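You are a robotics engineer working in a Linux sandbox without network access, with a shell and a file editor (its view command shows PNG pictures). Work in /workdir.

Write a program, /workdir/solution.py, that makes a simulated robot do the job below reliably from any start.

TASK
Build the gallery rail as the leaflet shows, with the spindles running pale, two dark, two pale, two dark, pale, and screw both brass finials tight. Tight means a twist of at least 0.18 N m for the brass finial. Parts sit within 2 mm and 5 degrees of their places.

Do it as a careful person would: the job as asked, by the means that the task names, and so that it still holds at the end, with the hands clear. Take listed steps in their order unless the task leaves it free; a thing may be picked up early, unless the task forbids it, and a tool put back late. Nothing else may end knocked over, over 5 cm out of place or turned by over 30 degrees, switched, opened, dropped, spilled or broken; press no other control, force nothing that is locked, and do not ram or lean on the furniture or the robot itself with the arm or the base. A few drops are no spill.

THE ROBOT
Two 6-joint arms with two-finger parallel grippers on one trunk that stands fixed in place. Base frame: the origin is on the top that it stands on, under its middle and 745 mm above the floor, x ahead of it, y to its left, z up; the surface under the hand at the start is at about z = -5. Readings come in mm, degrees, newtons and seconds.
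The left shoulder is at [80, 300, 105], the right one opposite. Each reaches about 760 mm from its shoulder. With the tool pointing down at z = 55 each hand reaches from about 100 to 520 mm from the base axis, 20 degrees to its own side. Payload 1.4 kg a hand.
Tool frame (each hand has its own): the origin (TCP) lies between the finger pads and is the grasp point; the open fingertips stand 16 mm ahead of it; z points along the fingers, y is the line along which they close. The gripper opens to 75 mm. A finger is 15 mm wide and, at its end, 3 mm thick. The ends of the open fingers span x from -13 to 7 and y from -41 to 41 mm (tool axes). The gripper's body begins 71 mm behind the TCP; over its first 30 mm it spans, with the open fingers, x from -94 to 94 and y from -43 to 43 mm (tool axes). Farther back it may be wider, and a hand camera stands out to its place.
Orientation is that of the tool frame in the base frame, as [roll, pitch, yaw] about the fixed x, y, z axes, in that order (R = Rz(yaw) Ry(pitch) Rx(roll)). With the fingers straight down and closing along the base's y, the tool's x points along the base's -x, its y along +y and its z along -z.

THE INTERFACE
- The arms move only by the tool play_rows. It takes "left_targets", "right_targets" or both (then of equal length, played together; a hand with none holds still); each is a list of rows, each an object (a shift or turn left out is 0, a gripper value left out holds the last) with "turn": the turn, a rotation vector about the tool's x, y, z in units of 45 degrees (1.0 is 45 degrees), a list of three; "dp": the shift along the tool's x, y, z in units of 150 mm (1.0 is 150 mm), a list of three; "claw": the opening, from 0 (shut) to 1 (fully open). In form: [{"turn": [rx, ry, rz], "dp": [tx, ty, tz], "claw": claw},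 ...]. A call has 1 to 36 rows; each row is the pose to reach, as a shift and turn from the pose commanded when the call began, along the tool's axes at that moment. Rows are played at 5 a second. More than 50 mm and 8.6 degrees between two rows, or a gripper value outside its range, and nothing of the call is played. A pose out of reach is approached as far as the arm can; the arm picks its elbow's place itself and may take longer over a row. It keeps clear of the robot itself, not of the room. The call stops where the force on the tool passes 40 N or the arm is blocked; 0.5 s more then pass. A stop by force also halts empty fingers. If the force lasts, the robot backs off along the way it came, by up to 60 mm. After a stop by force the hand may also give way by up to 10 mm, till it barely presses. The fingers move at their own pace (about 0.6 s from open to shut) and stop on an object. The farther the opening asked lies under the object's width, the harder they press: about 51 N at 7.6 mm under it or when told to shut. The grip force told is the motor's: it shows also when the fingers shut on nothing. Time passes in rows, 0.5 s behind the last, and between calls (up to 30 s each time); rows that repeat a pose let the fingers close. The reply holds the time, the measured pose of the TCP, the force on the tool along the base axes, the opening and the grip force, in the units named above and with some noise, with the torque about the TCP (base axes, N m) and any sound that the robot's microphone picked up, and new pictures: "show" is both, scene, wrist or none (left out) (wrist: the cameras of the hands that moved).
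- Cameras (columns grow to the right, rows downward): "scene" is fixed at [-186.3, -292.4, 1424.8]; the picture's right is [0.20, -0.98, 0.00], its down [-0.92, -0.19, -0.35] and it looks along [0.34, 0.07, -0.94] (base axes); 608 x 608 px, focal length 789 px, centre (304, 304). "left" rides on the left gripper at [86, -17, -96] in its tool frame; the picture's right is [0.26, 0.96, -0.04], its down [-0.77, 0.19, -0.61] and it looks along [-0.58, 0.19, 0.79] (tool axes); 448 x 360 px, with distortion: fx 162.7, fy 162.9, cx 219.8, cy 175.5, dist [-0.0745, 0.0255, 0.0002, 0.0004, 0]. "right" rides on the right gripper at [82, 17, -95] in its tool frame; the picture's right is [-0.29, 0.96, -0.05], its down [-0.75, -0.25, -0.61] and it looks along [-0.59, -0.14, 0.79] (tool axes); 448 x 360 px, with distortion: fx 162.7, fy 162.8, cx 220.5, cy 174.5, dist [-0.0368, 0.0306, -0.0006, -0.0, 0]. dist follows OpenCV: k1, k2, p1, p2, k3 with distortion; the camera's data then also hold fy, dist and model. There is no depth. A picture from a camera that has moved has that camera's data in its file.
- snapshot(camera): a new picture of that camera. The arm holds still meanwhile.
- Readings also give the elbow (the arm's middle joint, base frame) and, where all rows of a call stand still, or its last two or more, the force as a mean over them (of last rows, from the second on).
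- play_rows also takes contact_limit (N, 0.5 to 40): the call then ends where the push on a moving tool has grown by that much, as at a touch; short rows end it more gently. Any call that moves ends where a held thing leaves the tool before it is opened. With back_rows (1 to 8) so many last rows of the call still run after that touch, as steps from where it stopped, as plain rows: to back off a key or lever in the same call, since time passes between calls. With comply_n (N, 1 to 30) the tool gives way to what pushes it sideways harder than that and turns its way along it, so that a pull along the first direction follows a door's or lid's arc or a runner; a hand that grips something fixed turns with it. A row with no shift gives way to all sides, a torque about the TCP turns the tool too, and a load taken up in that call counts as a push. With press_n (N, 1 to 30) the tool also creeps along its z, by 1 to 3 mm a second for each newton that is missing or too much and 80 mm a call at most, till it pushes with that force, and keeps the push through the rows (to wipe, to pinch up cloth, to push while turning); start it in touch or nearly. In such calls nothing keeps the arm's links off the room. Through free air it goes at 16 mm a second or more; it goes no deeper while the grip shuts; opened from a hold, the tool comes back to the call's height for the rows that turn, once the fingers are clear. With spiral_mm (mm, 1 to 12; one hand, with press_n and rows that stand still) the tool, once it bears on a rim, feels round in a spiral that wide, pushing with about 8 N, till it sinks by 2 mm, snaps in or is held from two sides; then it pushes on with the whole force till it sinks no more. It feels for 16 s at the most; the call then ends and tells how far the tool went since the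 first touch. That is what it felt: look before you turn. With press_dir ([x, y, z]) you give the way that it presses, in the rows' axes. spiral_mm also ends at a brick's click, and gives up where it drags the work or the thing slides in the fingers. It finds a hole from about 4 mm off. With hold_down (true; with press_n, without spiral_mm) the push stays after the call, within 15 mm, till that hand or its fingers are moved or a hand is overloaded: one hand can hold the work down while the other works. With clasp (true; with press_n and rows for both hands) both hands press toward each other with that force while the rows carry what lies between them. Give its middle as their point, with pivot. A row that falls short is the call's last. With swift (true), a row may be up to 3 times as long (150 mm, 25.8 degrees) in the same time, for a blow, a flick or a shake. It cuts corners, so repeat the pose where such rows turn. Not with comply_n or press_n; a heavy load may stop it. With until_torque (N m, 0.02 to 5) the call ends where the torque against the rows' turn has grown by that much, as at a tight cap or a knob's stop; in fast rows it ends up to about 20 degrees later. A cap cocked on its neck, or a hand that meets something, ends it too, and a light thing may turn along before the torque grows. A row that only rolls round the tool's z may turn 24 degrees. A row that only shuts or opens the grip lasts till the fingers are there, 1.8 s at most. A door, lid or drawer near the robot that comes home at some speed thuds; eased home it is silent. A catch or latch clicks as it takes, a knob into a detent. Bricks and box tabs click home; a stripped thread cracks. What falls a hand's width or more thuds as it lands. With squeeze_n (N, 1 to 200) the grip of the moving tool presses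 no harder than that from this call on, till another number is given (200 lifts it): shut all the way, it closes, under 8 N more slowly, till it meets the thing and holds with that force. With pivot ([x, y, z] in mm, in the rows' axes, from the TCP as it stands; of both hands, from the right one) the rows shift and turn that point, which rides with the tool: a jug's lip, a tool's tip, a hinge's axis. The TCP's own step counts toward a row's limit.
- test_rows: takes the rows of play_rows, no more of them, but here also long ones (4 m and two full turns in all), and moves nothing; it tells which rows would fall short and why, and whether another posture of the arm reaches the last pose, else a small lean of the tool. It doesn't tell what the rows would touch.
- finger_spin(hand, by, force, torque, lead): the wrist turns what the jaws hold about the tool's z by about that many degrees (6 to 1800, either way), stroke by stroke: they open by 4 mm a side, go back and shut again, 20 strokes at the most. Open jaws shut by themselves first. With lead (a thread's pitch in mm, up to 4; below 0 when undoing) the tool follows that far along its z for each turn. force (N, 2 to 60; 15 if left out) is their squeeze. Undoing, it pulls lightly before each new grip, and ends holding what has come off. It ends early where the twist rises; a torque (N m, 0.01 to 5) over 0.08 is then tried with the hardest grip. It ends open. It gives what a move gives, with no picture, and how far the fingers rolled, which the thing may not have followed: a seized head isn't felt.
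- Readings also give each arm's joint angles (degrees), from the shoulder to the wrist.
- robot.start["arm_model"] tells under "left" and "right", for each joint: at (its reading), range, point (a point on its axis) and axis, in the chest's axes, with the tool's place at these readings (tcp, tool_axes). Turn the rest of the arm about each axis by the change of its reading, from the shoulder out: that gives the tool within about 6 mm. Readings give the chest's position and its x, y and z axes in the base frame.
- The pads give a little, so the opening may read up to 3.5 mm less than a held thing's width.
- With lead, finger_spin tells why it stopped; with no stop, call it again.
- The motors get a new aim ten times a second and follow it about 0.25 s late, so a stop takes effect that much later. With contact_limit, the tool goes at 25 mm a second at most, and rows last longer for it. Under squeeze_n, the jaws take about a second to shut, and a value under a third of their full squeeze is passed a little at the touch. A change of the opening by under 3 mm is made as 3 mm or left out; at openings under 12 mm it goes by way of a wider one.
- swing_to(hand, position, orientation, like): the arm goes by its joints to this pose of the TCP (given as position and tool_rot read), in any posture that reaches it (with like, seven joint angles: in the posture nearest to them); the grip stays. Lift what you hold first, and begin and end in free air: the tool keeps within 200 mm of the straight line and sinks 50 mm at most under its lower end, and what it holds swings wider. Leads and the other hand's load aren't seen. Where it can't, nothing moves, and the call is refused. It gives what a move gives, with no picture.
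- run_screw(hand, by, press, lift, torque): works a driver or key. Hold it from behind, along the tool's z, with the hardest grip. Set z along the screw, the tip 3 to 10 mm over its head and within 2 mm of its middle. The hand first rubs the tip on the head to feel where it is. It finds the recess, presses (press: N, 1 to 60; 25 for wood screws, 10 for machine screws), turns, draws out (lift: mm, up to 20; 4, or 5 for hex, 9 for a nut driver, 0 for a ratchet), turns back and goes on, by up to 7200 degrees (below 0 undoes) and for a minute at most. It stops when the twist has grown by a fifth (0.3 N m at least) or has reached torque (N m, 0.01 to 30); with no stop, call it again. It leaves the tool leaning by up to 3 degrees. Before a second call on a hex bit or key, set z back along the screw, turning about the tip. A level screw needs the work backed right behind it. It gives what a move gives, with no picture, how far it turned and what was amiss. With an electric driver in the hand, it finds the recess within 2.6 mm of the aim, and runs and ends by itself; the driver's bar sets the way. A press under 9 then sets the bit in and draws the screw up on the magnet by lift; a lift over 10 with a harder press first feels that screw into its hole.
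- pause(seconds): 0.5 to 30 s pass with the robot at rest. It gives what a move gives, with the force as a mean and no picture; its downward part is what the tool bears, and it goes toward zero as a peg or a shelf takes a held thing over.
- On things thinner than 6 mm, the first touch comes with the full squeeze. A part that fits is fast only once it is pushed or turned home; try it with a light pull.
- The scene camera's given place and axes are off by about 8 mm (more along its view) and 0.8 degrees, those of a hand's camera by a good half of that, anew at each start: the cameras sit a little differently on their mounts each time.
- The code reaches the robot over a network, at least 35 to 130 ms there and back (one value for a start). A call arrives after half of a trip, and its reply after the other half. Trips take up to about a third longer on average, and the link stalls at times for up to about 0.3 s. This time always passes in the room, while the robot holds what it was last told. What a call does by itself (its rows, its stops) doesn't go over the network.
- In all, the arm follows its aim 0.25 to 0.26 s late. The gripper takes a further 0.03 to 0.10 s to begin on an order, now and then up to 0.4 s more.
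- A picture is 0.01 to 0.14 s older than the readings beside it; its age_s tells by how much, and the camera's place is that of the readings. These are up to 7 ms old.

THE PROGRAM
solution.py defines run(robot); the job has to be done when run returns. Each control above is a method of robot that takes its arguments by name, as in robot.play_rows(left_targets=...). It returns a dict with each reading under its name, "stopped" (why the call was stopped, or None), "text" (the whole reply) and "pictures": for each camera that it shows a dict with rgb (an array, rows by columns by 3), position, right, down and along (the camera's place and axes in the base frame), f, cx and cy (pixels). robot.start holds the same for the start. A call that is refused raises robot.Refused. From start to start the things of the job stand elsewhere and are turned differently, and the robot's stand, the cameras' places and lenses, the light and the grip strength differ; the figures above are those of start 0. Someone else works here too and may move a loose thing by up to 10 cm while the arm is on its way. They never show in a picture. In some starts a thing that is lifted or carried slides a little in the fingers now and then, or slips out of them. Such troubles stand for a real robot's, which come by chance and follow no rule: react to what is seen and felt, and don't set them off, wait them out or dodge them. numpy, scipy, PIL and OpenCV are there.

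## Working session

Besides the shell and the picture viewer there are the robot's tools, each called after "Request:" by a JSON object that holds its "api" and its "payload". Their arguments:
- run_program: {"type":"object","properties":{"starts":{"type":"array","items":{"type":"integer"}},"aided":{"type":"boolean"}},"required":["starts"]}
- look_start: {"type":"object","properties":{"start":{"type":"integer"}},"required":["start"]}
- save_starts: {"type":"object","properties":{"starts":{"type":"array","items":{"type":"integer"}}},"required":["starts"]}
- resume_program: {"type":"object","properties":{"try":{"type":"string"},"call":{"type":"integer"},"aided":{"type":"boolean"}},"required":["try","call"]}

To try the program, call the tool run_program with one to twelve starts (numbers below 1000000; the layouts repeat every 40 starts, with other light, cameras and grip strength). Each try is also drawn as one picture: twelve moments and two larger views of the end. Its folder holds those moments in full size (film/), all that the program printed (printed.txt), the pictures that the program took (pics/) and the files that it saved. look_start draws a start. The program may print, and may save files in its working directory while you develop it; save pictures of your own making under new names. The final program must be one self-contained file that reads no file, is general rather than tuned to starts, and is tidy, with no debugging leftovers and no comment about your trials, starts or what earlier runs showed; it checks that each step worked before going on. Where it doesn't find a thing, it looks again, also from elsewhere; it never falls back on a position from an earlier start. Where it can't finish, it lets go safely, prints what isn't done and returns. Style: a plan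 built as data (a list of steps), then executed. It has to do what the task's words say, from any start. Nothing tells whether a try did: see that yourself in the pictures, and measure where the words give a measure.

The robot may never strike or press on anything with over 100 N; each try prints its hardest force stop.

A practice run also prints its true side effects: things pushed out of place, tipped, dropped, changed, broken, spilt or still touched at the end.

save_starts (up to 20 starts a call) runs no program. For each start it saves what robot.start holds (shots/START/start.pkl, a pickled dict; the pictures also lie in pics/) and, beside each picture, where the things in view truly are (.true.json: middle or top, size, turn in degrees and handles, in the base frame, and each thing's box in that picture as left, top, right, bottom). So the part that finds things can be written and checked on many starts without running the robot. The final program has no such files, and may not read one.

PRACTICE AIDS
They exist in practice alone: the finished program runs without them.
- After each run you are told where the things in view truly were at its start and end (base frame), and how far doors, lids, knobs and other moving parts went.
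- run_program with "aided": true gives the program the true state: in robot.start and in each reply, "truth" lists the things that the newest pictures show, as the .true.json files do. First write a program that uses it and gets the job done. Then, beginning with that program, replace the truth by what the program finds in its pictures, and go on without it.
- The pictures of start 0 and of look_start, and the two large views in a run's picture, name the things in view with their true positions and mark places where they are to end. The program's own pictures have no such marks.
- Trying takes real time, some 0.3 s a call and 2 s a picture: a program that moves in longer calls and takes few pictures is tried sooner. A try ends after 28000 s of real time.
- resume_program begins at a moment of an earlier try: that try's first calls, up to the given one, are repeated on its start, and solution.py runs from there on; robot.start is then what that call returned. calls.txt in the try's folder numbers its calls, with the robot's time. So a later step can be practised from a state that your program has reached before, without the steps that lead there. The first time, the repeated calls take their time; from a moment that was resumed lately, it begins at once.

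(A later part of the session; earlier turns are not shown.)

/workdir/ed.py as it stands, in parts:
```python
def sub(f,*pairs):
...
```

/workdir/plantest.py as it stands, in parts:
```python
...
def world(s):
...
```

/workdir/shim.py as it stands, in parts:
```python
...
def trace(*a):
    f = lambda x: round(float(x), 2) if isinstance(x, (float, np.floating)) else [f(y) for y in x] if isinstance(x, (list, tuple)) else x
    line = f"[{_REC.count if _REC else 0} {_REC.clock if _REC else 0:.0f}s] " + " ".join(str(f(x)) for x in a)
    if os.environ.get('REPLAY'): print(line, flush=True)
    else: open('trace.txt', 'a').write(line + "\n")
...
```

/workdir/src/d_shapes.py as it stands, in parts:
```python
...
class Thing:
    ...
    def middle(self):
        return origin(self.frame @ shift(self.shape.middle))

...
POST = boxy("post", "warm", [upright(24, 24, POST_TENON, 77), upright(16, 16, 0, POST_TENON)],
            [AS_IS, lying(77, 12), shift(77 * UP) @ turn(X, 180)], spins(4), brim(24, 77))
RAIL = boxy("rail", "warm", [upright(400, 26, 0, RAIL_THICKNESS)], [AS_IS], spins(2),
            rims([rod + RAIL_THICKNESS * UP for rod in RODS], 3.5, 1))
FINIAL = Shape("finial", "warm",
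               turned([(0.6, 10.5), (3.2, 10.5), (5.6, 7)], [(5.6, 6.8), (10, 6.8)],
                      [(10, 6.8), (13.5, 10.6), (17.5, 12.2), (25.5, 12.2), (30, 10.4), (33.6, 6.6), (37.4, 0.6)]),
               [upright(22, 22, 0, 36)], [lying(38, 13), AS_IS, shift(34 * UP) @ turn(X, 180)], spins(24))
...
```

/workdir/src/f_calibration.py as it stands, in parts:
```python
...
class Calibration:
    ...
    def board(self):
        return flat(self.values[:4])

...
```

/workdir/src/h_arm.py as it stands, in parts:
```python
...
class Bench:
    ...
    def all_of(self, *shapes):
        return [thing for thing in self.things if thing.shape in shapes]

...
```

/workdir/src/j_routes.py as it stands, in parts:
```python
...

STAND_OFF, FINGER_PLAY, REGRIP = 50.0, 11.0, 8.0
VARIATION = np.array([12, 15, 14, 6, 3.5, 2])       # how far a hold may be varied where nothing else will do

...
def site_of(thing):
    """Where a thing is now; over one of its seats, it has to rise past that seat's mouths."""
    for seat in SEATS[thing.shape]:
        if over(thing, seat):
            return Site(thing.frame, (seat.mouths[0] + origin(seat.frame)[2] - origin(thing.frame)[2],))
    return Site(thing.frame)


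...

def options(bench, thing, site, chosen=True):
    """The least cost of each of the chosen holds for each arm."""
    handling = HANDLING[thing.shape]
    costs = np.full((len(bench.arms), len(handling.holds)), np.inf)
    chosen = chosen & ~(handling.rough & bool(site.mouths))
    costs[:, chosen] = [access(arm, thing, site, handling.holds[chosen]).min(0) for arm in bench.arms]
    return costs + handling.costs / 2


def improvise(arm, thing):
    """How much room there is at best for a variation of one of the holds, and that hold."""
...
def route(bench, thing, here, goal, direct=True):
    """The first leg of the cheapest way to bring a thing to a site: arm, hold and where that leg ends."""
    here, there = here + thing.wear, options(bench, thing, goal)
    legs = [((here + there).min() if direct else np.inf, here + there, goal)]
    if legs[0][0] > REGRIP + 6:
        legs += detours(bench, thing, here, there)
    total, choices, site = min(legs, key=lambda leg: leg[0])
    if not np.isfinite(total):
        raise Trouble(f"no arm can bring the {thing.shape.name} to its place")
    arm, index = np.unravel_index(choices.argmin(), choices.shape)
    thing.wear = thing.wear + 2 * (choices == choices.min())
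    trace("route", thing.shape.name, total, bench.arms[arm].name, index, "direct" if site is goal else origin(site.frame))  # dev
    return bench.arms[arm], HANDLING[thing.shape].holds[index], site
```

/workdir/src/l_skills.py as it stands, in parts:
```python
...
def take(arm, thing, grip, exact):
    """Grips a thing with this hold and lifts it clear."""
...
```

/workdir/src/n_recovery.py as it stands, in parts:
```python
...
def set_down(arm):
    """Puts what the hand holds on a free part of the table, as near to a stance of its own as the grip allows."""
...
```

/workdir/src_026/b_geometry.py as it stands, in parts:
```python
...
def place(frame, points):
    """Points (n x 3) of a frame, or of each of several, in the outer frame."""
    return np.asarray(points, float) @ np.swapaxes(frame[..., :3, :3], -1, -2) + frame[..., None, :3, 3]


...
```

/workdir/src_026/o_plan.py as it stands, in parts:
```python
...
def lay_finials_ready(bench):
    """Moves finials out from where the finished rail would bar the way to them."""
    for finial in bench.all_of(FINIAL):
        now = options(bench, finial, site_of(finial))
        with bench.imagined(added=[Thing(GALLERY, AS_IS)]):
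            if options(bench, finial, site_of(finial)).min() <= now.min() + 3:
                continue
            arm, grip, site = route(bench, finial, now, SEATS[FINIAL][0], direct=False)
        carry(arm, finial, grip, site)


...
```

```bash
cd /workdir && cat src/i_survey.py src/k_sight.py
```

```text
# ----------------------------------------------------------------------------- finding things

LOOKOUT = np.array([0.0, -20, 100, 84, 90, 0])
SWINGS, WIDER_SWINGS = (0, 55, -55), (80, 28, -28, -80)
WORK_AREA = np.array([[-120.0, -900], [850, 900]])
RESTING = looseness((0.5, 0.5, 10), (10, 10, 2))


def lookout(swing):
    return LOOKOUT + swing * np.eye(6)[0]


def sweep(bench, swings=SWINGS):
    """Pictures all round each arm, from close above its own foot; the arms end parked."""
    views = []
    for arm in bench.arms:
        for swing in swings:
            arm.travel(lookout(swing), FULL_OPENING)
            views.append(arm.look())
        arm.park()
    return views


def overview(bench):
    """The scene camera's picture, set right by the board."""
    picture = bench.robot.snapshot(camera="scene")["pictures"]["scene"]
    view = View(picture, bench.base() @ camera_pose(picture))
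    bench.blank_robot(view)
    if bench.board_found:
        slopes = difference(AS_IS, view.frame @ inverse(nudged(view.frame, np.eye(6) * 0.01))).T / 0.01
        doubt = slopes @ np.linalg.inv(looseness(0.8, 9)) @ slopes.T
        view.frame = inverse(align(view, doubt, bench.but(*bench.all_of(BOARD))).frame) @ view.frame
    seen(view)  # dev
    bench.scene = view
    return view


def on_table(bench, spots):
    """Those of the spots that lie around the board or within the table's edges, as the scene camera shows them."""
    table = ndimage.grey_opening(bench.scene.colour_map("any", bench.things) <= 0, 9)
    shown = bench.scene.look_up(ndimage.grey_closing(table, 75), bench.scene.project(spots[:, :3]))
    return spots[shown | (BOARD.bounds.distance(spots[:, :3]) < 170)]


def strewn(bench, count):
    """Random spots (x, y, z, heading) at the table's height before the robot."""
    spots = RANDOM.uniform([*WORK_AREA[0], 0, -180], [*WORK_AREA[1], 0, 180], (count, 4))
    spots[:, :2], spots[:, 2] = place(bench.base(), spots[:, :3])[:, :2], TABLE
    return spots


def scattered(centre, reach, count):
    return RANDOM.uniform([-reach, -reach, 0, -180], [reach, reach, 0, 180], (count, 4)) + (*centre[:2], TABLE, 0)


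def search(views, shape, known, spots):
    """The spot and stance in which the views show the shape best, and how clearly (up to 1 a view)."""
    images = [view.colour_map(shape.colour, known) for view in views]
    spread = np.array([1, 1, 0, 0]) * np.median(shape.size) / 4 + [2, 2, 0, 1200 / shape.size.max()]
    found = []
    for stance in shape.stances:
        def score(spots):
            return sum(view.presence(image, shape, flat(spots) @ stance) for view, image in zip(views, images))

        cores = place(flat(spots) @ stance, shape.middle + (shape.inside[:8] - shape.middle) / 2)
        promise = sum(view.look_up(image, view.project(cores)).mean(-1) for view, image in zip(views, images))
        spot, clarity = climb(score, spots[np.argsort(-promise)[:len(spots) // 25 + 100]], spread)
        found.append((clarity, spot, stance))
    return sorted(found, key=lambda each: -each[0])


def find_board(bench, views):
    """Makes the board the frame of everything; its row of holes is on the robot's side."""
    images = [view.colour_map("warm") for view in views]
    level = BOARD_THICKNESS + TABLE_HEIGHT

    def presence(spots):
        return np.array([view.presence(image, BOARD, bench.base() @ flat(spots)) for view, image in zip(views, images)])

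    spot, clarity = climb(lambda spots: presence(spots).sum(0),
                          RANDOM.uniform([100, -500, level, -180], [600, 500, level, 0], (6000, 4)), [20, 20, 0, 6])
    trace("board", spot, clarity)  # dev
    if clarity < 0.6:
        return
    order = np.argsort(-presence([spot])[:, 0])
    bench.calibration.expect_board(spot)
    bench.things = [Thing(BOARD, AS_IS), Thing(CLAMPS, AS_IS)] + [Thing(ROD, shift(rod)) for rod in RODS]
    for view in (views[index] for index in order):
        if view.arm:
            view.arm.trim = np.zeros(6)
            view.arm.sight_board(view)
    bench.board_found = bool(bench.calibration.sightings)


def viewpoints(arm, room, target, distances, lean=22, count=2500):
    """Free postures in which the hand's camera faces a point; with the tool's poses and the camera's places."""
    leans = RANDOM.normal(size=(count, 3)) * (lean, lean, 0)
    tools = pose(rotation(leans)) @ turn(UP, RANDOM.uniform(-180, 180, count)) @ TOOL_DOWN
    rays = unit(RANDOM.uniform([-0.55, -0.7, 1], [0.55, -0.2, 1], (count, 3))) * RANDOM.uniform(*distances, (count, 1))
    tools = shift(target - origin(tools @ arm.field.frame @ shift(rays))) @ tools
    postures, eyes = arm.posture(tools), origin(tools @ arm.field.frame)
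    good = in_range(postures, 4) & (angle_between(eyes - target, UP) < 35 + lean)
    good &= np.cumsum(good) <= 600
    if good.any():
        good[good] = room.clearance(arm.true(postures[good])) > 1.5 * TRAVEL_GAP
    return postures[good], tools[good], eyes[good]


def share_in_sight(arm, tools, points, things, balls):
    """How many of the points the hand's camera shows at each tool pose, past its fingers, the things and the balls."""
    eyes = origin(tools @ arm.field.frame)[:, None]
    shown = ~arm.field.hidden(place(inverse(tools), points), [])
    for part in (part for thing in things for part in thing.boxes()):
        shown &= part.entry(eyes, points - eyes, margin=1) > 0.98
    centres = balls[:, :3] - eyes
    along = unit(points - eyes) @ np.swapaxes(centres, 1, 2)
    nearest = np.clip(along, 0, 0.96 * norm(points - eyes)[..., None])
    return (shown & (norm(centres)[:, None] ** 2 + nearest * (nearest - 2 * along) > (balls[:, 3] + 4) ** 2).all(-1)).mean(-1)


def board_in_sight(arm, tools, balls):
    return share_in_sight(arm, tools, BOARD_TOP.inside[::3], arm.bench.but(*arm.bench.all_of(BOARD)), balls)


def board_views(bench, arm, count=6):
    """Pictures of the board, rather from above, in postures that differ as much as they can."""
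    views, room = [], arm.room(FULL_OPENING)
    for _ in range(count):
        choices = [viewpoints(arm, room, point + 20 * Y, (210, 340), count=1500) for point in (RODS[0] * 0.7, 0 * X, RODS[1] * 0.7)]
        postures, tools, eyes = map(np.concatenate, zip(*choices))
        if not len(postures):
            break
        earlier = np.array([each.joints for each in bench.calibration.sightings if each.side == arm.side] + [LOOKOUT])
        novelty = cdist(postures * (1, 1, 1, 1, 1.5, 0.7), earlier * (1, 1, 1, 1, 1.5, 0.7)).min(1)
        novelty *= np.minimum(board_in_sight(arm, tools, room.robot), 0.5) / 0.5 * unit(eyes * (0, 1, 1) - 30 * Y)[:, 2]
        arm.travel(postures[(novelty - effort(arm.joints, postures) / 40).argmax()])
        views.append(arm.look())
    return views


def learn_errors(bench, arm, views):
    """Fits an arm's errors to its pictures of the board, beginning with the one that makes them agree best."""
    calibration, tries = bench.calibration, [(0, [])]
    proven = [sighting for sighting in calibration.sightings if sighting.side in calibration.proven]
    for first in range(len(views)):
        calibration.rest_on(proven)
        for view in views[first:] + views[:first] + views:
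            arm.trim = np.zeros(6)
            arm.sight_board(view)
        tries.append((sum(sorted(view.anchored for view in views)[-5:]) / 5, calibration.sightings))
        trace("agreement", tries[-1][0])  # dev
        if tries[-1][0] > 0.94:
            break
    agreement, sightings = max(tries, key=lambda each: each[0])
    calibration.rest_on(sightings if agreement > 0.82 else proven)
    if agreement <= 0.82:
        raise Trouble(f"the {arm.name} hand's pictures of the board do not agree")
    calibration.proven.add(arm.side)


def refresh(bench, views):
    """Gives earlier hand pictures the benefit of the calibration as it now stands."""
    for view in views:
        if view.arm:
            view.arm.trim = np.zeros(6)
            view.frame = view.arm.tool(view.joints) @ bench.calibration.mount(view.arm.side)


def close_view(bench, things, earlier):
    """A picture of things from close by, from another side than the earlier ones, and with the board if it can be."""
    points = np.vstack([thing.probes() for thing in things])
    points, options = points[RANDOM.permutation(len(points))[:50]], []
    target = (points.min(0) + points.max(0)) / 2
    covers, nearest = bench.but(*things, *bench.near(target)), 160 + 0.6 * norm(points - target).max()
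    for arm, distances in itertools.product(bench.arms, ((nearest, nearest + 80), (nearest + 80, nearest + 230))):
        room = replace(arm.room(FULL_OPENING), floor=PARTS_TOP)
        postures, tools, eyes = viewpoints(arm, room, target, distances)
        novelty = np.min([angle_between(eyes - target, view.eye - target) for view in earlier] + [np.full(len(eyes), 50)], 0)
        merit = 150 * share_in_sight(arm, tools, points, covers, room.robot) + 30 * board_in_sight(arm, tools, room.robot)
        merit += novelty - norm(eyes - target) / 5 - effort(arm.joints, postures) / 40 - effort(arm.other.joints, PARKED) / 40
        options += [(value, arm, posture) for value, posture in zip(merit, postures)]
    if not options:
        raise Trouble("no hand gets a view of that spot")
    _, arm, posture = max(options, key=lambda option: option[0])
    arm.travel(posture, FULL_OPENING)
    return arm.look()


def recognise(views, shapes, centre, reach, others):
    """The thing of one of these shapes whose outline two of the views show best near a point, if any."""
    found = []
    for shape in shapes:
        for clarity, spot, stance in search(views, shape, others, scattered(centre, reach, 3000 + 100 * reach)):
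            if clarity < 0.3 * len(views):
                continue
            standing, covers = abs(stance[2, 2]) > 0.5, others + Thing(shape, flat(spot)).contents()
            swings = ((0, 30, 60) if shape is POST else (0,)) if standing else range(0, 360, 30 if shape is FINIAL else 180)
            for swing in swings:
                fits = [fit([view], shape, flat(spot + (0, 0, 0, swing)), RESTING, covers, (6, 4, 3, 2, 2), stance) for view in views]
                fits = sorted(fits, key=lambda each: -each.share * min(each.matched, 40))[:2]
                apart = norm(origin(fits[0].frame) - origin(fits[1].frame))
                merit = np.mean([each.share * min(each.matched / 12, 1) for each in fits]) + clarity / len(views) / 2 - apart / 100
                found.append((merit, Thing(shape, levelled(fits[0].frame) @ stance)))
                trace("   ?", shape.name, round(stance[2, 2]), swing, clarity, [(f.matched, f.share) for f in fits], apart, merit)  # dev
    return max(found, key=lambda each: each[0], default=(0, None))


def examine(bench, guess, shapes, views):
    """What close pictures, which are added to the views, show at the place of a guess."""
    close = []
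    for enough in (np.inf, 1.05, 0.95, 0.85):
        with bench.imagined(added=[guess]):
            close.append(close_view(bench, [guess], close))
        views.append(close[-1])
        if len(close) > 1:
            merit, thing = recognise(close, shapes, guess.middle(), 40, bench.things)
            if merit > enough:
                return thing
            if merit < 0.4 + 0.08 * len(close):
                break
    return None


def levelled(frame):
    return flat([*origin(frame)[:2], TABLE, heading(frame)])


def find(bench, views, shapes, around=None):
    """A thing of one of these shapes that is not yet known: picks a likely spot, then looks at it closely."""
    mistaken = []
    for _ in range(4):
        spots = on_table(bench, strewn(bench, 100000) if around is None else scattered(around, 160, 15000))
        for spot in mistaken:
            spots = spots[norm(spots[:, :2] - spot[:2]) > 70]
        if not len(spots):
            break
        clarity, spot, stance, shape = max((search(views, shape, bench.things, spots)[0] + (shape,) for shape in shapes),
                                           key=lambda each: each[0])
        trace("candidate", shape.name, clarity, place(bench.calibration.board(), [spot[:3]])[0])  # dev
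        if clarity < 0.5:
            break
        with suppress(Trouble):
            if thing := examine(bench, Thing(shape, flat(spot) @ stance), shapes, views):
                trace("found", thing.shape.name, place(bench.calibration.board(), [thing.middle()])[0], thing.frame[2, 2], true_place(bench, thing.shape, thing.frame))  # dev
                return thing
        mistaken.append(spot)
    return None


def sketch(bench, views, shape):
    """Enters a large thing where the views show it best, without a closer look."""
    spots = strewn(bench, 60000) if shape is LEAFLET else on_table(bench, strewn(bench, 60000))
    clarity, spot, stance = search(views, shape, bench.but(*bench.all_of(shape)), spots)[0]
    trace("sketch", shape.name, clarity, place(bench.calibration.board(), [spot[:3]])[0])  # dev
    bench.things = bench.but(*bench.all_of(shape)) + [Thing(shape, flat(spot) @ stance)][:int(clarity > 0.5)]


def survey_board(bench):
    """Finds the board and learns each arm's errors by it."""
    views = bench.views
    for swings in (SWINGS, WIDER_SWINGS):
        if not bench.board_found:
            views += sweep(bench, swings)
            find_board(bench, views + [overview(bench)])
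            refresh(bench, views)
    if not bench.board_found:
        raise Trouble("the board is nowhere to be seen")
    views.append(overview(bench))
    sketch(bench, views, LEAFLET)
    for arm in bench.arms:
        if not bench.calibration.knows(arm):
            close = board_views(bench, arm)
            learn_errors(bench, arm, close)
            views += close
    refresh(bench, views)
    trace("calibration", bench.calibration.values[:4], [sum(s.side == k for s in bench.calibration.sightings) for k in (1, -1)])  # dev
    for shape in (LEAFLET, POST_BLOCK):
        sketch(bench, views, shape)


def survey_parts(bench):
    for kinds, count in (([RAIL], 1), ([SPINDLE_BLOCK], 1), ([POST, FINIAL], 2)):
        while shapes := [shape for shape in kinds if len(bench.all_of(shape)) < count]:
            thing = find(bench, bench.views, shapes)
            if not thing:
                bench.views = sweep(bench, WIDER_SWINGS) + [overview(bench)]
                raise Trouble(f"a {shapes[0].name} is still missing")
            bench.things += [thing] + thing.contents()
    bench.floor = TABLE

# ----------------------------------------------------------------------------- keeping an eye on things

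HELD_SHARE, HOVER, HOME = 0.45, 5.0, 3.2


def sight_resting(bench, views, thing):
    """Refines where a thing rests; tells whether it is there at all."""
    prior = {RAIL: looseness((0.5, 0.3, 1.5), (0.5, 4, 1.5)),
             FINIAL: looseness((0.5, 0.5, 8), (4, 4, 1))}.get(thing.shape, looseness((0.5, 0.5, 6), (3.5, 3.5, 1)))
    level = flat([*thing.middle()[:2], TABLE, heading(thing.frame)])
    stance = inverse(level) @ thing.frame
    found = best_fit(views, thing.shape, level, prior, bench.but(thing), stance, starts=10)
    trace("sight", thing.shape.name, found.matched, found.share, difference(level, found.frame))  # dev
    if found.share > thing.least_share():
        thing.frame = found.frame @ stance
    return found.share > thing.least_share()


def height(shape, frame, seat):
    """How far the higher end of a thing at this pose is above a seat."""
    tips = HANDLING[shape].tips
    return (place(frame, tips) - place(seat, tips))[:, 2].max()


def sight_seated(bench, views, thing, seat):
    """Tells whether a thing shows in a seat or, clearly better, stuck above it; notes which."""
    shape, covers = thing.shape, bench.but(thing, *bench.all_of(ROD))
    turns = (1.5, 1.5, 0.3) if shape is RAIL else 1
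    found = replace(fit(views, shape, seat, looseness(0.4, 0.8), covers, (3, 2, 2)), frame=seat)
    stuck = best_fit(views, shape, shift(UP) @ seat, looseness(turns, (0.7, 0.7, 7)), covers, starts=10)
    trace("seated?", shape.name, found.matched, found.share, stuck.share, height(shape, stuck.frame, seat), height(shape, thing.frame, seat), true_place(bench, shape, seat))  # dev
    margin = 0.12 if height(shape, thing.frame, seat) < HOME else 0.04
    if shape is not FINIAL and height(shape, stuck.frame, seat) > HOME and stuck.share > found.share + margin:
        found = stuck
    if shows := found.share > 0.75 * thing.least_share():
        thing.frame = found.frame
    return shows


def steadied(bench, view, near):
    """The view, set right across its line of sight by the rod and the post near a point."""
    spot, spread = shift(near), 0.5 if view.anchored else 2.0
    frame, prior = spot, looseness(0.02, spread) + steadfast(near - view.eye)
    for thing in bench.all_of(POST) + bench.all_of(ROD):
        if norm((origin(thing.frame) - near)[:2]) < 30 and not thing.doubtful:
            covers = bench.but(thing, *bench.all_of(ROD, BOARD)) + bench.loads()
            found = fit([view], thing.shape, frame, prior, covers + [Thing(BOARD, shift(-2 * UP))], stance=inverse(spot) @ thing.frame)
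            trace("steadied", view.arm.name, view.anchored, thing.shape.name, found.matched, found.share, origin(found.frame) - near)  # dev
            if found.matched > 7 and found.share > 0.6:
                frame, prior, spread = found.frame, prior + found.information, 0.5
    view.frame, view.slack = spot @ inverse(frame) @ view.frame, spread * view.focal / norm(near - view.eye)
    return view


def pictures_of_work(arm):
    """A picture from the hand, and one from the other hand if that is watching."""
    views = [steadied(arm.bench, arm.look(), origin(arm.load_frame() if arm.held else arm.tool()))]
    if arm.other.watched is None:
        views[0].slack = 0.01
    else:
        views.append(steadied(arm.bench, arm.other.look(), arm.other.watched))
    return views


def sight_held(arm, afresh=False):
    """Refines how the held thing sits in the fingers, and looks further if it may have slid in them."""
    views, shape = pictures_of_work(arm), arm.held.shape
    tool, covers = arm.tool(views[0].joints), arm.bench.but(*arm.bench.all_of(ROD))
    if shape is FINIAL and views[0].eye[2] < origin(tool)[2] + 15:
        views = views[-1:]          # brass does not stand out against the room
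    unseen = steadfast(place(arm.grip, [shape.middle])[0] - origin(inverse(tool) @ views[0].frame)) * (len(views) == 1)
    turns = np.array((0.3, 0.5, 0.3) if shape is FINIAL else (0.8, 1, 2))
    found = fit(views, shape, tool, looseness(turns, 1.5) + unseen, covers, stance=arm.first_grip)
    if found.in_sight > 10 and (afresh or found.share < 0.7):
        turns += (0, 10 * (found.share < 0.7), 0) if shape is FINIAL else (1.2, 3, 0.5)
        slipped = looseness(turns, (15 if shape is RAIL and len(views) > 1 else 5, 1.5, 5))
        other = best_fit(views, shape, tool, slipped + unseen / 40, covers, arm.first_grip)
        trace("   afresh", found.matched, found.share, "->", other.matched, other.share, difference(tool, other.frame))  # dev
        if other.share > max(HELD_SHARE, found.share + (-0.04 if afresh and len(views) > 1 else 0.15)):
            arm.first_grip, found = inverse(tool) @ other.frame @ arm.first_grip, replace(other, frame=tool)
    if found.share > HELD_SHARE:
        arm.grip = inverse(tool) @ found.frame @ arm.first_grip
    trace("in hand", [int(view.anchored > 0) for view in views], found.matched, found.share, difference(tool, found.frame), true_place(arm.bench, shape, arm.load_frame()))  # dev
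    return found.share > HELD_SHARE or found.in_sight <= 10


def watch(arm, seat, mouth):
    """Has the other hand watch the held thing go to its seat, from a side that tells most and is new."""
    bench, watcher, shape = arm.bench, arm.other, arm.held.shape
    hovering, tool = shift((mouth + HOVER) * UP) @ seat, seat @ inverse(arm.grip)
    stations = np.array([hovering @ inverse(arm.grip), tool, tool @ shift(-STAND_OFF * UP)])
    bodies = arm_balls(arm.side, arm.stand(), arm.true(arm.posture(stations)), arm.balls())
    room, choices = watcher.room(FULL_OPENING, alone=False), []
    room.robot = np.vstack([room.robot, bodies[bodies[..., 3] > 8]])
    balls = np.vstack([bodies[0], move_balls(bench.base(), TRUNK_BALLS)])
    own_eye, last_eye = origin(stations[0] @ arm.field.frame), origin(watcher.tool() @ watcher.field.frame)
    for tip, distances in itertools.product(place(hovering, HANDLING[shape].tips), ((150, 240), (240, 420))):
        postures, tools, eyes = viewpoints(watcher, room, tip - mouth / 4 * UP, distances, 40, 8000)
        probes = place(hovering, shape.inside)
        probes = np.vstack([probes[np.argsort(norm(probes - tip))[:30]], np.linspace(tip, tip - (mouth + 2) * 0.7 * UP, 10)])
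        merit = share_in_sight(watcher, tools, probes, bench.but(*bench.all_of(ROD)), balls) ** 2 / norm(eyes - tip)
        merit *= 0.1 + np.minimum(board_in_sight(watcher, tools, balls), 0.4)
        merit *= norm(np.cross(unit(eyes - tip), X if shape is RAIL else unit(own_eye - tip))) ** 2 * (1.5 - unit(eyes - tip)[:, 2])
        if watcher.watched is not None:
            merit *= np.minimum(angle_between(eyes - tip, last_eye - tip), 40)
        choices += [(value, posture, tip) for value, posture in zip(merit, postures) if value > 0]
    for _, posture, tip in sorted(choices, key=lambda choice: -choice[0])[:40:13]:
        with suppress(Trouble):
            watcher.travel(posture, FULL_OPENING, alone=False)
            watcher.watched = tip
            trace("watch", len(choices), origin(watcher.tool() @ watcher.field.frame) - tip, own_eye - tip)  # dev
            return


def paleness(bench, views, spindles):
    """How much brighter than the middle of them each spindle shows, as a logarithm; NaN if it is out of sight."""
    totals, counts = np.zeros((2, len(spindles)))
    for view in views:
        levels = np.full(len(spindles), np.nan)
        for number, spindle in enumerate(spindles):
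            points = place(spindle.frame, np.arange(28, 74, 3)[:, None] * UP)
            points = points[~view.hidden(points, bench.but(spindle))]
            if len(points) >= 4:
                levels[number] = np.log(max(np.median(view.look_up(view.rgb[..., 0], view.project(points))), 1))
        shown = np.isfinite(levels)
        if shown.sum() > len(spindles) / 2:
            totals[shown] += levels[shown] - (levels[shown].min() + levels[shown].max()) / 2
            counts += shown
    return np.where(counts > 0, totals / np.maximum(counts, 1), np.nan)


def tell_colours(bench, views=()):
    """Labels half of the spindles as pale and half as dark; gives the pictures that it went by."""
    spindles, views = bench.all_of(SPINDLE), list(views)
    for _ in range(5):
        levels = paleness(bench, views, spindles)
        dark, pale = np.split(np.sort(levels), 2)
        trace("paleness", levels)  # dev
        if len(views) >= 2 and np.isfinite(levels).all() and pale[0] - dark[-1] > 0.2:
            for spindle, level in zip(spindles, levels):
                spindle.label = "pale" if level >= pale[0] else "dark"
            return views
        views.append(close_view(bench, spindles, views))
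    raise Trouble("the pale and the dark spindles cannot be told apart")
```

```bash
cd /workdir && cat src/l_skills.py src/m_screwing.py; cat shim.py plantest.py st.py
```

```text
# ----------------------------------------------------------------------------- taking and putting

PECKS = np.vstack([np.zeros((4, 3)), 1.4 * circle(4), 2.4 * circle(8)[1::2]])


def best_tool(arm, thing, site, grip):
    """The tool pose that suits the arm best among those for this hold."""
    costs = access(arm, thing, site, grip[None], leeway=4)[:, 0]
    if not np.isfinite(costs.min()):
        raise Trouble(f"the {arm.name} hand cannot get there with the {thing.shape.name}")
    tools = site.frame @ thing.shape.twins @ grip
    return tools[(costs + effort(arm.joints, arm.posture(tools)) / 600).argmin()]


def widest_opening(arm, thing, tool):
    """How far the fingers may open around the thing without touching its neighbours."""
    postures = arm.true(arm.posture(tool @ shift(np.linspace(0, -STAND_OFF, 5)[:, None] * UP)))
    openings = span(thing.shape, inverse(thing.frame) @ tool) + np.array([24, 19, 15, FINGER_PLAY])
    gaps = [min(arm.room(opening, without=[thing]).clearance(postures).min(), 6) for opening in openings]
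    return openings[np.argmax(gaps + openings / 5)]


def back_off(arm, opening, distance=STAND_OFF):
    arm.relax()
    arm.held = None
    arm.fingers(opening)
    arm.line(arm.tool() @ shift(-distance * UP), 0.3, partly=True)


def take(arm, thing, grip, exact):
    """Grips a thing with this hold and lifts it clear."""
    bench, site, name = arm.bench, site_of(thing), thing.shape.name
    tool = best_tool(arm, thing, site, grip)
    opening, grip, views = widest_opening(arm, thing, tool), inverse(thing.frame) @ tool, []
    arm.travel(arm.posture(tool @ shift(-STAND_OFF * UP)), opening)
    thing.doubtful = True
    for distance in (22, 0):
        views.append(arm.look())
        if not sight_resting(bench, views, thing):
            arm.line(tool @ shift(-STAND_OFF * UP), partly=True)
            raise Trouble(f"the {name} does not show where it was")
        tool, views[-1].slack = thing.frame @ grip, 2.0
        if arm.line(tool @ shift(-distance * UP), 0.25, contact_limit=10):
            break
    else:
        arm.settle(tool, 1.0, 2)
    if norm(origin(arm.tool()) - origin(tool)) > 6:
        back_off(arm, opening)
        raise Trouble(f"the hand met something on its way to the {name}")
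    arm.fingers(0)
    trace("gripped", arm.opening, difference(tool, arm.tool()), true_place(bench, thing.shape, thing.frame))  # dev
    excess = arm.opening - HANDLING[thing.shape].width
    if excess < -4 or exact and excess > 3:
        back_off(arm, opening)
        raise Trouble(f"the fingers did not close squarely on the {name}")
    arm.grip = arm.first_grip = nudged(AS_IS, difference(arm.tool(), tool) * (0, 1, 0, 1, 0, 1)) @ inverse(grip)
    arm.held = thing
    bench.things.remove(thing)
    arm.line(shift(site.rise * UP) @ arm.tool(), 0.25, partly=True)


def aim(arm, frame, tries=4):
    """Brings the held thing to a pose, by eye; tells whether it showed well."""
    tips = HANDLING[arm.held.shape].tips
    for _ in range(tries):
        arm.line(frame @ inverse(arm.grip), 0.25)
        shows = sight_held(arm)
        misses = place(arm.load_frame(), tips) - place(frame, tips)
        trace("aim", misses.ravel(), rotation_vector(arm.load_frame() @ inverse(frame)))  # dev
        if norm(misses[:, :2]).max() < 0.5 + 0.2 * len(tips):
            break
    return shows


def above(arm, seat):
    return height(arm.held.shape, arm.load_frame(), seat)


def size_up(arm, seat, site, watched):
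    """Holds the thing over its seat and sees how it sits in the fingers, if need be with the other hand's help."""
    arm.line(shift(site.rise * UP) @ seat @ inverse(arm.grip), 0.25)
    if watched or not sight_held(arm, afresh=True):
        watch(arm, seat, site.mouths[0])
        if not sight_held(arm, afresh=True):
            raise Trouble(f"the {arm.held.shape.name} does not show in the fingers as it should")
    posture = arm.posture(seat @ inverse(arm.grip))
    if not in_range(posture, -6) or arm.room().clearance(arm.true(posture[None])) < -6:
        raise Trouble(f"the {arm.held.shape.name} has slid too far in the fingers")


def start_thread(arm, seat):
    """Turns a finial a little on its rod and pulls at it lightly, so that it only stays down if the thread has caught."""
    arm.line(shift(-5 * UP) @ seat @ turn(UP, -18) @ inverse(seat) @ arm.tool(), 0.3, partly=True)
    arm.relax()
    arm.line(shift(28 * UP) @ arm.tool(), 0.15, partly=True)


def enter(arm, seat, site):
    """Gets the held thing started in its hole or on its rod, by pecking at the spot."""
    shape, mouth = arm.held.shape, site.mouths[0]
    for number, offset in enumerate(PECKS):
        size_up(arm, seat, site, number in (2, 5, 9) or number == 0 and shape is not SPINDLE)
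        aim(arm, shift(offset + (mouth + HOVER) * UP) @ seat, 6 if shape is RAIL else 4)
        arm.sink(above(arm, seat) - mouth + min(16, 2.2 * mouth), 9)
        if shape is FINIAL:
            start_thread(arm, seat)
        shows = sight_held(arm)
        trace("PECK", number, above(arm, seat) - mouth, arm.reading("contact_force"))  # dev
        if shows and above(arm, seat) < (mouth + 2 if shape is FINIAL else mouth - min(8, mouth / 2)):
            return
        arm.relax()
    raise Trouble(f"the {shape.name} does not find its way in")


def press_home(arm, seat):
    """Takes a thing that has entered down to its seat, stirring it if it catches, and harder if it has stuck before."""
    if above(arm, seat) > 40:
        arm.line(shift(24 * UP) @ seat @ inverse(arm.grip), 0.1, contact_limit=12)
        aim(arm, shift(22 * UP) @ seat, 3)
    for force, stir in ((12, 0), (12, 3), (26, 4))[:2 + arm.held.misfits]:
        arm.sink(above(arm, seat) + 1.3 * force - 4, force, stir)
        shows = sight_held(arm)
        trace("PRESS", force, above(arm, seat), arm.reading("contact_force"))  # dev
        if above(arm, seat) < HOME or not shows:
            return
        arm.relax()


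def put(arm, site):
    """Carries the held thing to a site, lets go of it there, and looks whether it stays."""
    bench, thing = arm.bench, arm.held
    seat = best_tool(arm, thing, site, inverse(arm.grip)) @ arm.grip
    arm.travel(arm.posture(shift(site.rise * UP) @ seat @ inverse(arm.grip)))
    if site.mouths:
        enter(arm, seat, site)
        if thing.shape is not FINIAL:
            press_home(arm, seat)
    else:
        arm.line(shift(8 * UP) @ seat @ inverse(arm.grip), 0.25)
        arm.sink(above(arm, seat) + 6, 9)
    thing.frame = arm.load_frame()
    bench.things.append(thing)
    back_off(arm, arm.opening + FINGER_PLAY + 2)
    if site.mouths:
        stays = sight_seated(bench, pictures_of_work(arm), thing, seat) and thing.frame is seat
    else:
        stays = sight_resting(bench, [arm.look()], thing)
    if not stays:
        thing.misfits += 1
        raise Trouble(f"the {thing.shape.name} does not show where it was put")
    thing.doubtful = False


def carry(arm, thing, grip, site):
    take(arm, thing, grip, exact=bool(site.mouths))
    put(arm, site)


def bring(bench, thing, goal):
    """Takes a thing to a site, by way of other places where one grip does not do."""
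    for _ in range(4):
        arm, grip, site = route(bench, thing, options(bench, thing, site_of(thing)), goal)
        carry(arm, thing, grip, site)
        if site is goal:
            return
    raise Trouble(f"the {thing.shape.name} gets no nearer to its place")

# ----------------------------------------------------------------------------- screwing

SNUG, TIGHT = 0.15, 0.38        # twists in N m
FULL_THREAD = 360 * (ROD_TOP - LEAD_IN - POST_HEIGHT - RAIL_THICKNESS) / PITCH
WAYS_IN = np.array([(0, 0, -50), (-35, 0, -30), (35, 0, -30), (-45, 0, -12), (55, 0, -12)])


@dataclass
class Turner:
    """A hand that turns a finial on its rod, stroke by stroke."""
    arm: Arm
    finial: Thing
    grip: np.ndarray
    angles: np.ndarray          # the headings along one stroke that screws it down

    def tools(self, angles):
        return shift(origin(self.finial.frame)) @ turn(UP, angles) @ self.grip

    def angle(self):
        return (heading(self.arm.tool() @ inverse(self.grip)) - self.angles.mean() + 180) % 360 - 180 + self.angles.mean()

    def swing(self, angle, speed=1.0, **options):
        return self.arm.follow(self.arm.posture(self.tools(np.linspace(self.angle(), angle, 50))), speed, **options)

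    def way_in(self):
        """The heading at which the open hand gets around the finial best, and the pose to start from."""
        angles = self.angles[::2]
        tools = self.tools(angles)[:, None, None] @ shift(np.linspace(0.25, 1, 4)[:, None] * WAYS_IN[:, None])
        postures = self.arm.posture(tools)
        gaps = self.arm.room(60).clearance(self.arm.true(postures.reshape(-1, 6))).reshape(postures.shape[:-1])
        merit = np.minimum(gaps, 14).min(-1) - strain(postures).max(-1) - 100 * ~in_range(postures).all(-1)
        angle, way = np.unravel_index((merit - WAYS_IN[:, 2] / 15).argmax(), merit.shape)
        return angles[angle], tools[angle, way, -1]

    def stroke(self, start, end, speed, twist):
        """Grips at one heading and turns toward another; gives how far, and whether that twist ended it."""
        self.swing(start, opening=42)
        self.arm.fingers(0)
        if abs(self.arm.opening - HANDLING[FINIAL].width) > 4:
            self.finial.doubtful = True
            raise Trouble("the finial is not between the fingers")
        before = self.angle()
        stopped = self.swing(end, speed, until_torque=twist)
        turned = before - self.angle()
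        trace("stroke", turned, bool(stopped), self.arm.reading("torque"), self.arm.reading("contact_force"), self.arm.opening)  # dev
        self.arm.fingers(42)
        return turned, "torque" in (stopped or "")

    def screw_down(self):
        """Turns until the finial stands firm against the full twist."""
        finial, first, twist, idle = self.finial, self.angles[0], SNUG, 0
        while finial.turned < 2 * FULL_THREAD and idle < 4:
            turned, snug = self.stroke(first, self.angles[-1], 1.0, twist)
            if snug or finial.turned > 1.1 * FULL_THREAD:
                further, firm = self.stroke(first, self.angles[:13][-1], 0.25, TIGHT)
                if firm:
                    finial.turned += turned
                    return
                turned, twist = turned + further, min(twist + 0.05, TIGHT)
            finial.turned, idle = finial.turned + turned, (idle + 1) * (turned < 10)
            finial.frame = shift([*origin(finial.frame)[:2], ROD_TOP - LEAD_IN - PITCH * min(finial.turned, FULL_THREAD) / 360])
        finial.turned, finial.doubtful = 0.0, True
        raise Trouble("the finial does not get tight")


def best_turner(bench, finial):
    """The hand and hold that make the longest strokes while leaning least."""
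    angles, choices = np.arange(360, -360, -5.0), []
    for arm, lean in itertools.product(bench.arms, (0, -12, 12, -25, 25, -40, 40, -60)):
        turner = Turner(arm, finial, hold(BARREL, lean, 3), angles)
        postures = arm.posture(turner.tools(angles))
        good = in_range(postures, 3)
        if good.any():
            good[good] = arm.room(42, without=[finial]).clearance(arm.true(postures[good])) > 4
        for run in ndimage.find_objects(ndimage.label(good)[0]):
            choices.append((len(angles[run][:41]) / (1 + abs(lean) / 25), replace(turner, angles=angles[run])))
    merit, turner = max(choices, key=lambda choice: choice[0], default=(0, None))
    if merit < 2:
        raise Trouble("no hand has room to turn the finial")
    trace("turner", turner.arm.name, merit, turner.grip[2, 2], turner.angles[[0, -1]])  # dev
    return turner


def tighten(bench, seat):
    fit_part(bench, FINIAL, seat)
    finial = occupant(bench, FINIAL, seat)
    turner = best_turner(bench, finial)
    arm, (angle, outside) = turner.arm, turner.way_in()
    arm.travel(arm.posture(outside), 60)
    arm.look()
    try:
        if arm.line(turner.tools(angle), 0.25, contact_limit=10):
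            raise Trouble("the hand met something on its way to the finial")
        arm.look()
        arm.settle(turner.tools(angle), 1.0, 2)
        turner.screw_down()
    finally:
        arm.relax()
        arm.fingers(42)
        turner.swing(angle)
        arm.line(outside, 0.3, partly=True, opening=60)
    trace("tightened", finial.turned, arm.look() and true_place(bench, FINIAL, shift(-6 * UP) @ seat.frame))  # dev
    if finial.turned < FULL_THREAD - 500:
        raise Trouble("the finial binds before it is down")

# ---- development harness (not part of the final program)
import re, types, pickle, time, traceback, os
np.set_printoptions(suppress=True, linewidth=220, precision=2)
_T0 = time.time(); _REC = _START = None; VIEWS = []
def trace(*a):
    f = lambda x: round(float(x), 2) if isinstance(x, (float, np.floating)) else [f(y) for y in x] if isinstance(x, (list, tuple)) else x
    line = f"[{_REC.count if _REC else 0} {_REC.clock if _REC else 0:.0f}s] " + " ".join(str(f(x)) for x in a)
    if os.environ.get('REPLAY'): print(line, flush=True)
    else: open('trace.txt', 'a').write(line + "\n")
def seen(view):
    if os.environ.get('KEEP'): VIEWS.append(view)
class Recorder:
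    def __init__(s, robot):
        s.robot, s.start, s.Refused, s.log, s.count, s.clock, s.truth = robot, robot.start, robot.Refused, [], 0, 0, {}
    def __getattr__(s, name):
        def call(**kw):
            try: r = getattr(s.robot, name)(**kw)
            except s.Refused as e:
                s.log.append((name, kw, str(e))); raise
            s.log.append((name, kw, r)); s.count += 1; s.clock = r.get('clock', s.clock)
            if r.get('truth') is not None and r.get('pictures'): s.truth = r['truth']
            return r
        return call
def truth_of(bench, name):
    out = []
    for t in _REC.truth or []:
        if name in t['name'] and ('block' in name or 'block' not in t['name']):
            out.append((place(bench.base(), [t['centre']])[0], t['tilt'], t['yaw']))
    return out
def report(reply, arm):
    for l in reply['text'].splitlines():
        if not re.match(r'(left|right)_|clock|chest|truth|taken', l) and not any(w in l for w in ('joints allow', 'as was asked', 'torque grew')): trace('REPLY', l[:200])
def true_place(bench, shape, frame):
    m = origin(frame @ shift(shape.middle))
    t = min(truth_of(bench, {'rail': 'top rail'}.get(shape.name, shape.name)), key=lambda t: norm(t[0] - m), default=None)
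    return 'T?' if t is None else f'T{np.round(t[0] - m, 1)}{t[1]}'
SHAPES = {k: v for k, v in list(globals().items()) if isinstance(v, Shape)}
def save_state(bench, tag, extra=None):
    nm = {id(v): k for k, v in SHAPES.items()}; c = bench.calibration
    th = lambda t: (nm[id(t.shape)], {k: v for k, v in t.__dict__.items() if k != 'shape'})
    st = dict(things=[th(t) for t in bench.things], arms=[(a.trim, a.held and th(a.held), a.grip, a.command, a.first_grip) for a in bench.arms], extra=extra,
              cal={k: v for k, v in c.__dict__.items() if k != 'sightings'}, sightings=[tuple(x.__dict__.values()) for x in c.sightings],
              reply={k: v for k, v in bench.reply.items() if k != 'pictures'}, count=_REC.count, random=RANDOM.bit_generator.state,
              start=_START or _REC.start, scene=bench.scene and (bench.scene.picture, bench.scene.frame, bench.scene.blind),
              other={k: v for k, v in bench.__dict__.items() if k not in ('scene', 'robot', 'reply', 'arms', 'calibration', 'things', 'views')})
    if not os.environ.get('REPLAY'): pickle.dump(st, open(f'state_{_REC.count}.pkl', 'wb'))
    trace('STATE', tag)
def load_state(robot, path):
    st = pickle.load(open(path, 'rb')); b = Bench.__new__(Bench); b.robot, b.reply = types.SimpleNamespace(start=st['start']), st['start']; b.__dict__.update(st['other']); b.views = []
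    def th(t):
        x = Thing(SHAPES[t[0]], None); x.__dict__.update(t[1]); return x
    b.arms = [Arm(b, n) for n in SIDES]; b.things = [th(t) for t in st['things']]; b.robot, b.reply = robot, st['reply']
    global _START
    _START = st['start']; b.scene = View(*st['scene'][:2]); b.scene.blind = st['scene'][2]
    for a, (trim, held, grip, cmd, fg) in zip(b.arms, st['arms']): a.trim, a.held, a.grip, a.command, a.first_grip = trim, held and th(held), grip, cmd, fg
    b.calibration = Calibration(None); b.calibration.__dict__.update(st['cal']); b.calibration.sightings = [Sighting(*x) for x in st['sightings']]
    RANDOM.bit_generator.state = st['random']; _REC.count = st['count']
    return b, st['extra']
FITS = []; _fit = fit; _View = View.__init__
def _view_init(s, picture, *a, **k): _View(s, picture, *a, **k); s.picture = picture; s.call = _REC.count if _REC else 0
View.__init__ = _view_init
def fit(views, shape, guess, prior, others, reaches=(4, 3, 2, 2), stance=AS_IS, start=np.zeros(6)):
    r = _fit(views, shape, guess, prior, others, reaches, stance, start); nm = {id(v): k for k, v in SHAPES.items()}
    if _REC and not os.environ.get('REPLAY') and reaches != (4, 3, 3, 2):
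        FITS.append(dict(call=_REC.count, views=[(v.picture, v.frame, np.packbits(v.blind), v.call, v.slack) for v in views], shape=nm.get(id(shape)), guess=guess, prior=prior,
                         others=[(nm.get(id(t.shape)), t.frame) for t in others], reaches=reaches, stance=stance, frame=r.frame, matched=r.matched, share=r.share))
    return r
_run = run
def run(robot):
    global _REC
    _REC = Recorder(robot)
    try: _run(_REC)
    except Exception as e: trace(traceback.format_exc()); print('CRASH', repr(e)[:200])
    finally:
        trace('real', round(time.time() - _T0), 'cpu', round(time.process_time()))
        if not os.environ.get('REPLAY'): pickle.dump(dict(start=robot.start, log=_REC.log, fits=FITS), open('log.pkl', 'wb'))
from dev import *
import json,types,sys,time
globals().update({k:v for k,v in mods().items() if k!='__name__'})
LOG=[]
sys.modules['sol'].trace=lambda *a:LOG.append(a);sys.modules['sol'].seen=lambda v:0
DB=pickle.load(open('db.pkl','rb'))
def world(s):
    st=pickle.load(open(f'shots/{s}/start.pkl','rb'));b=Bench(types.SimpleNamespace(start=st));b.calibration.values[:4]=DB[s]['board']
    b.things=[Thing(BOARD,AS_IS),Thing(CLAMPS,AS_IS)]+[Thing(ROD,shift(r)) for r in RODS];z=DB[s]['board'][2]-28
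    for t in DB[s]['things']:
        n=t['name'];c=np.array(t['centre']);F=b.base()@flat([c[0],c[1],z,t['yaw']])
        if n=='spindle block':
            b.things+=[Thing(SPINDLE_BLOCK,F)]+[Thing(SPINDLE,F@shift(h)) for h in BLOCK_HOLES]
        if n=='top rail': b.things.append(Thing(RAIL,F))
        if n=='gallery post': b.things.append(Thing(POST,F@POST.stances[t['tilt']>45]))
        if n=='brass finial': b.things.append(Thing(FINIAL,F@FINIAL.stances[0]))
        if n=='post block': b.things.append(Thing(POST_BLOCK,F@POST_BLOCK.stances[0 if t['tilt']<45 else 1]))
        if 'leaflet' in n: b.things.append(Thing(LEAFLET,F@shift((0,-96,0))@LEAFLET.stances[0]))
    b.floor=TABLE;p=st['pictures']['scene'];b.scene=View(p,b.base()@camera_pose(p));b.blank_robot(b.scene)
    return b
def bring(b,t,goal):
    out=''
    for k in range(4):
        try: arm,h,site=route(b,t,options(b,t,site_of(t)),goal)
        except Trouble:
            out+='FAIL'+'s'*(not np.isfinite(options(b,t,site_of(t)).min()))+'g'*(not np.isfinite(options(b,t,goal).min()));t.frame=goal.frame;break
        l=LOG[-1]
        out+=f'{l[3][0]}{l[4]}'+('!' if HANDLING[t.shape].costs[l[4]]>=8 else '')+(f'({l[2]:.0f})' if l[2]>9 and site is goal else '')+('' if site is goal else '>');t.frame=site.frame
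        if site is goal: break
    return out
if __name__=='__main__':
  for s in (map(int,sys.argv[1:]) if sys.argv[1:] else range(40)):
    t0=time.time();b=world(s);o=[]
    G=Thing(boxy('g','any',[upright(400,26,0,76)],[],spins(1)),AS_IS)
    for t in b.all_of(FINIAL):
        now=options(b,t,site_of(t));b.things.append(G);later=options(b,t,site_of(t))
        if later.min()>now.min()+3:
            try: arm,h,site=route(b,t,now,SEATS[FINIAL][0],False);t.frame=site.frame;o.append(f'early{LOG[-1][4]}({now.min():.0f})')
            except Trouble: o.append('earlyFAIL')
        b.things.remove(G)
    for shape in (POST,SPINDLE,RAIL,FINIAL):
        for t,seat in zip(sorted(b.all_of(shape),key=lambda t:t.frame[0,3]),SEATS[shape]):
            r=bring(b,t,seat)
            if shape is not SPINDLE or len(r)>2: o.append(r)
        o.append('|')
    print(s,' '.join(o),f'{time.time()-t0:.0f}s',flush=True)
"""from st import *; b=state('028_start3',78)"""
from dev import *
import replay,types,sys,time
G=replay.module();globals().update({k:v for k,v in G.items() if k!='__name__'})
class Stop(Exception): pass
class R:
    start=None
    class Refused(Exception): pass
    def __getattr__(s,n):
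        def f(**k): raise Stop(n)
        return f
def state(run,n):
    G['_REC']=Recorder(R());return load_state(G['_REC'],f'/workdir/runs/{run}/state_{n}.pkl')[0]
def views_at(b,run,first,last,D=None):
    """Views of the snapshots among those calls, as the present program would make them."""
    D=D or replay.log(run);out=[];n=0;keep=b.robot
    for name,k,r in D['log']:
        if isinstance(r,str): continue
        n+=1
        if name=='snapshot' and first<=n<=last:
            b.robot=types.SimpleNamespace(snapshot=lambda **k:r);G['_REC'].count=n;G['_REC'].truth=r.get('truth') or G['_REC'].truth
            if k['camera']=='scene': out.append(overview(b))
            else:
                a=b.arms[k['camera']=='right'];a.trim=np.zeros(6);out.append(a.look())
        elif name!='snapshot': b.reply=r
        if n>=last: break
    b.robot=keep
    return out
```

```bash
cd /workdir && cat ed.py && cat > /tmp/e1.py <<'EOF'
from ed import sub
sub('j','''def options(bench, thing, site, chosen=True):''','''def options(bench, thing, site, chosen=True, leeway=0):''',
 '''handling.holds[chosen]).min(0) for arm in bench.arms]''','''handling.holds[chosen], leeway).min(0) for arm in bench.arms]''',
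 '''    here, there = here + thing.wear, options(bench, thing, goal)
''','''    here, there = here + thing.wear, options(bench, thing, goal)
    if not np.isfinite(there).any():
        there = options(bench, thing, goal, leeway=3)
''',
 '''STAND_OFF, FINGER_PLAY, REGRIP = 50.0, 11.0, 8.0
''','''STAND_OFF, FINGER_PLAY = 50.0, 11.0
REGRIP, AWKWARD = 8.0, 18.0                         # costs: of taking a thing anew, and of a hold that hardly works
''')
sub('l','''def bring(bench, thing, goal):''','''def free_up(bench, thing):
    """Moves a thing that lies too awkwardly for the usual holds to a free place, with an improvised one."""
    if (options(bench, thing, site_of(thing)) + thing.wear).min() > AWKWARD:
        spare, grip, arm = max((improvise(arm, thing) + (arm,) for arm in bench.arms), key=lambda each: each[0])
        trace("improvised", thing.shape.name, arm.name, spare)  # dev
        if spare > -3:
            take(arm, thing, grip, exact=False)
            set_down(arm)


def bring(bench, thing, goal):''',
'''    for _ in range(4):
        arm, grip, site = route(''','''    free_up(bench, thing)
    for _ in range(4):
        arm, grip, site = route(''')
sub('o','''        now = options(bench, finial, site_of(finial))
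''','''        free_up(bench, finial)
        now = options(bench, finial, site_of(finial))
''')
EOF
python /tmp/e1.py 2>&1 || PYTHONPATH=/workdir python /tmp/e1.py
cat > t17.py <<'EOF'
from plantest import *
for s in (map(int,sys.argv[1:]) if sys.argv[1:] else range(40)):
    b=world(s);o=[]
    for t in b.all_of(POST,FINIAL,RAIL):
        c=options(b,t,site_of(t)).min()
        if c>7:
            t0=time.time();r=[improvise(a,t)[0] for a in b.arms]
            o.append(f'{t.shape.name}@{place(b.calibration.board(),[t.middle()])[0][:2].round()} c={c:.0f} imp={max(r):.1f} {time.time()-t0:.0f}s')
    if o: print(s,' | '.join(o),flush=True)
EOF
python t17.py
```

```text
def sub(f,*pairs):
    import glob
    f=f if '.' in f else glob.glob(f'/workdir/src/{f}_*.py')[0]
    s=open(f).read()
    for a,b in zip(pairs[::2],pairs[1::2]):
        if isinstance(a,tuple):
            i=s.index(a[0]);j=s.index(a[1],i+1) if a[1] else len(s);s=s[:i]+b+s[j:];continue
        assert s.count(a)==1,(f,a,s.count(a)); s=s.replace(a,b)
    open(f,'w').write(s)
2 finial@[ 696. -602.] c=inf imp=0.4 3s
5 finial@[ 201. -350.] c=10 imp=5.5 8s
11 finial@[ 593. -135.] c=7 imp=12.6 7s
16 finial@[ 290. -263.] c=13 imp=6.9 7s
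21 finial@[ 144. -228.] c=17 imp=5.3 9s
29 finial@[ 194. -310.] c=10 imp=11.3 9s
31 finial@[ 715. -312.] c=inf imp=5.2 3s
32 finial@[ 204. -357.] c=9 imp=8.9 8s
38 finial@[ 309. -364.] c=10 imp=4.2 8s
```

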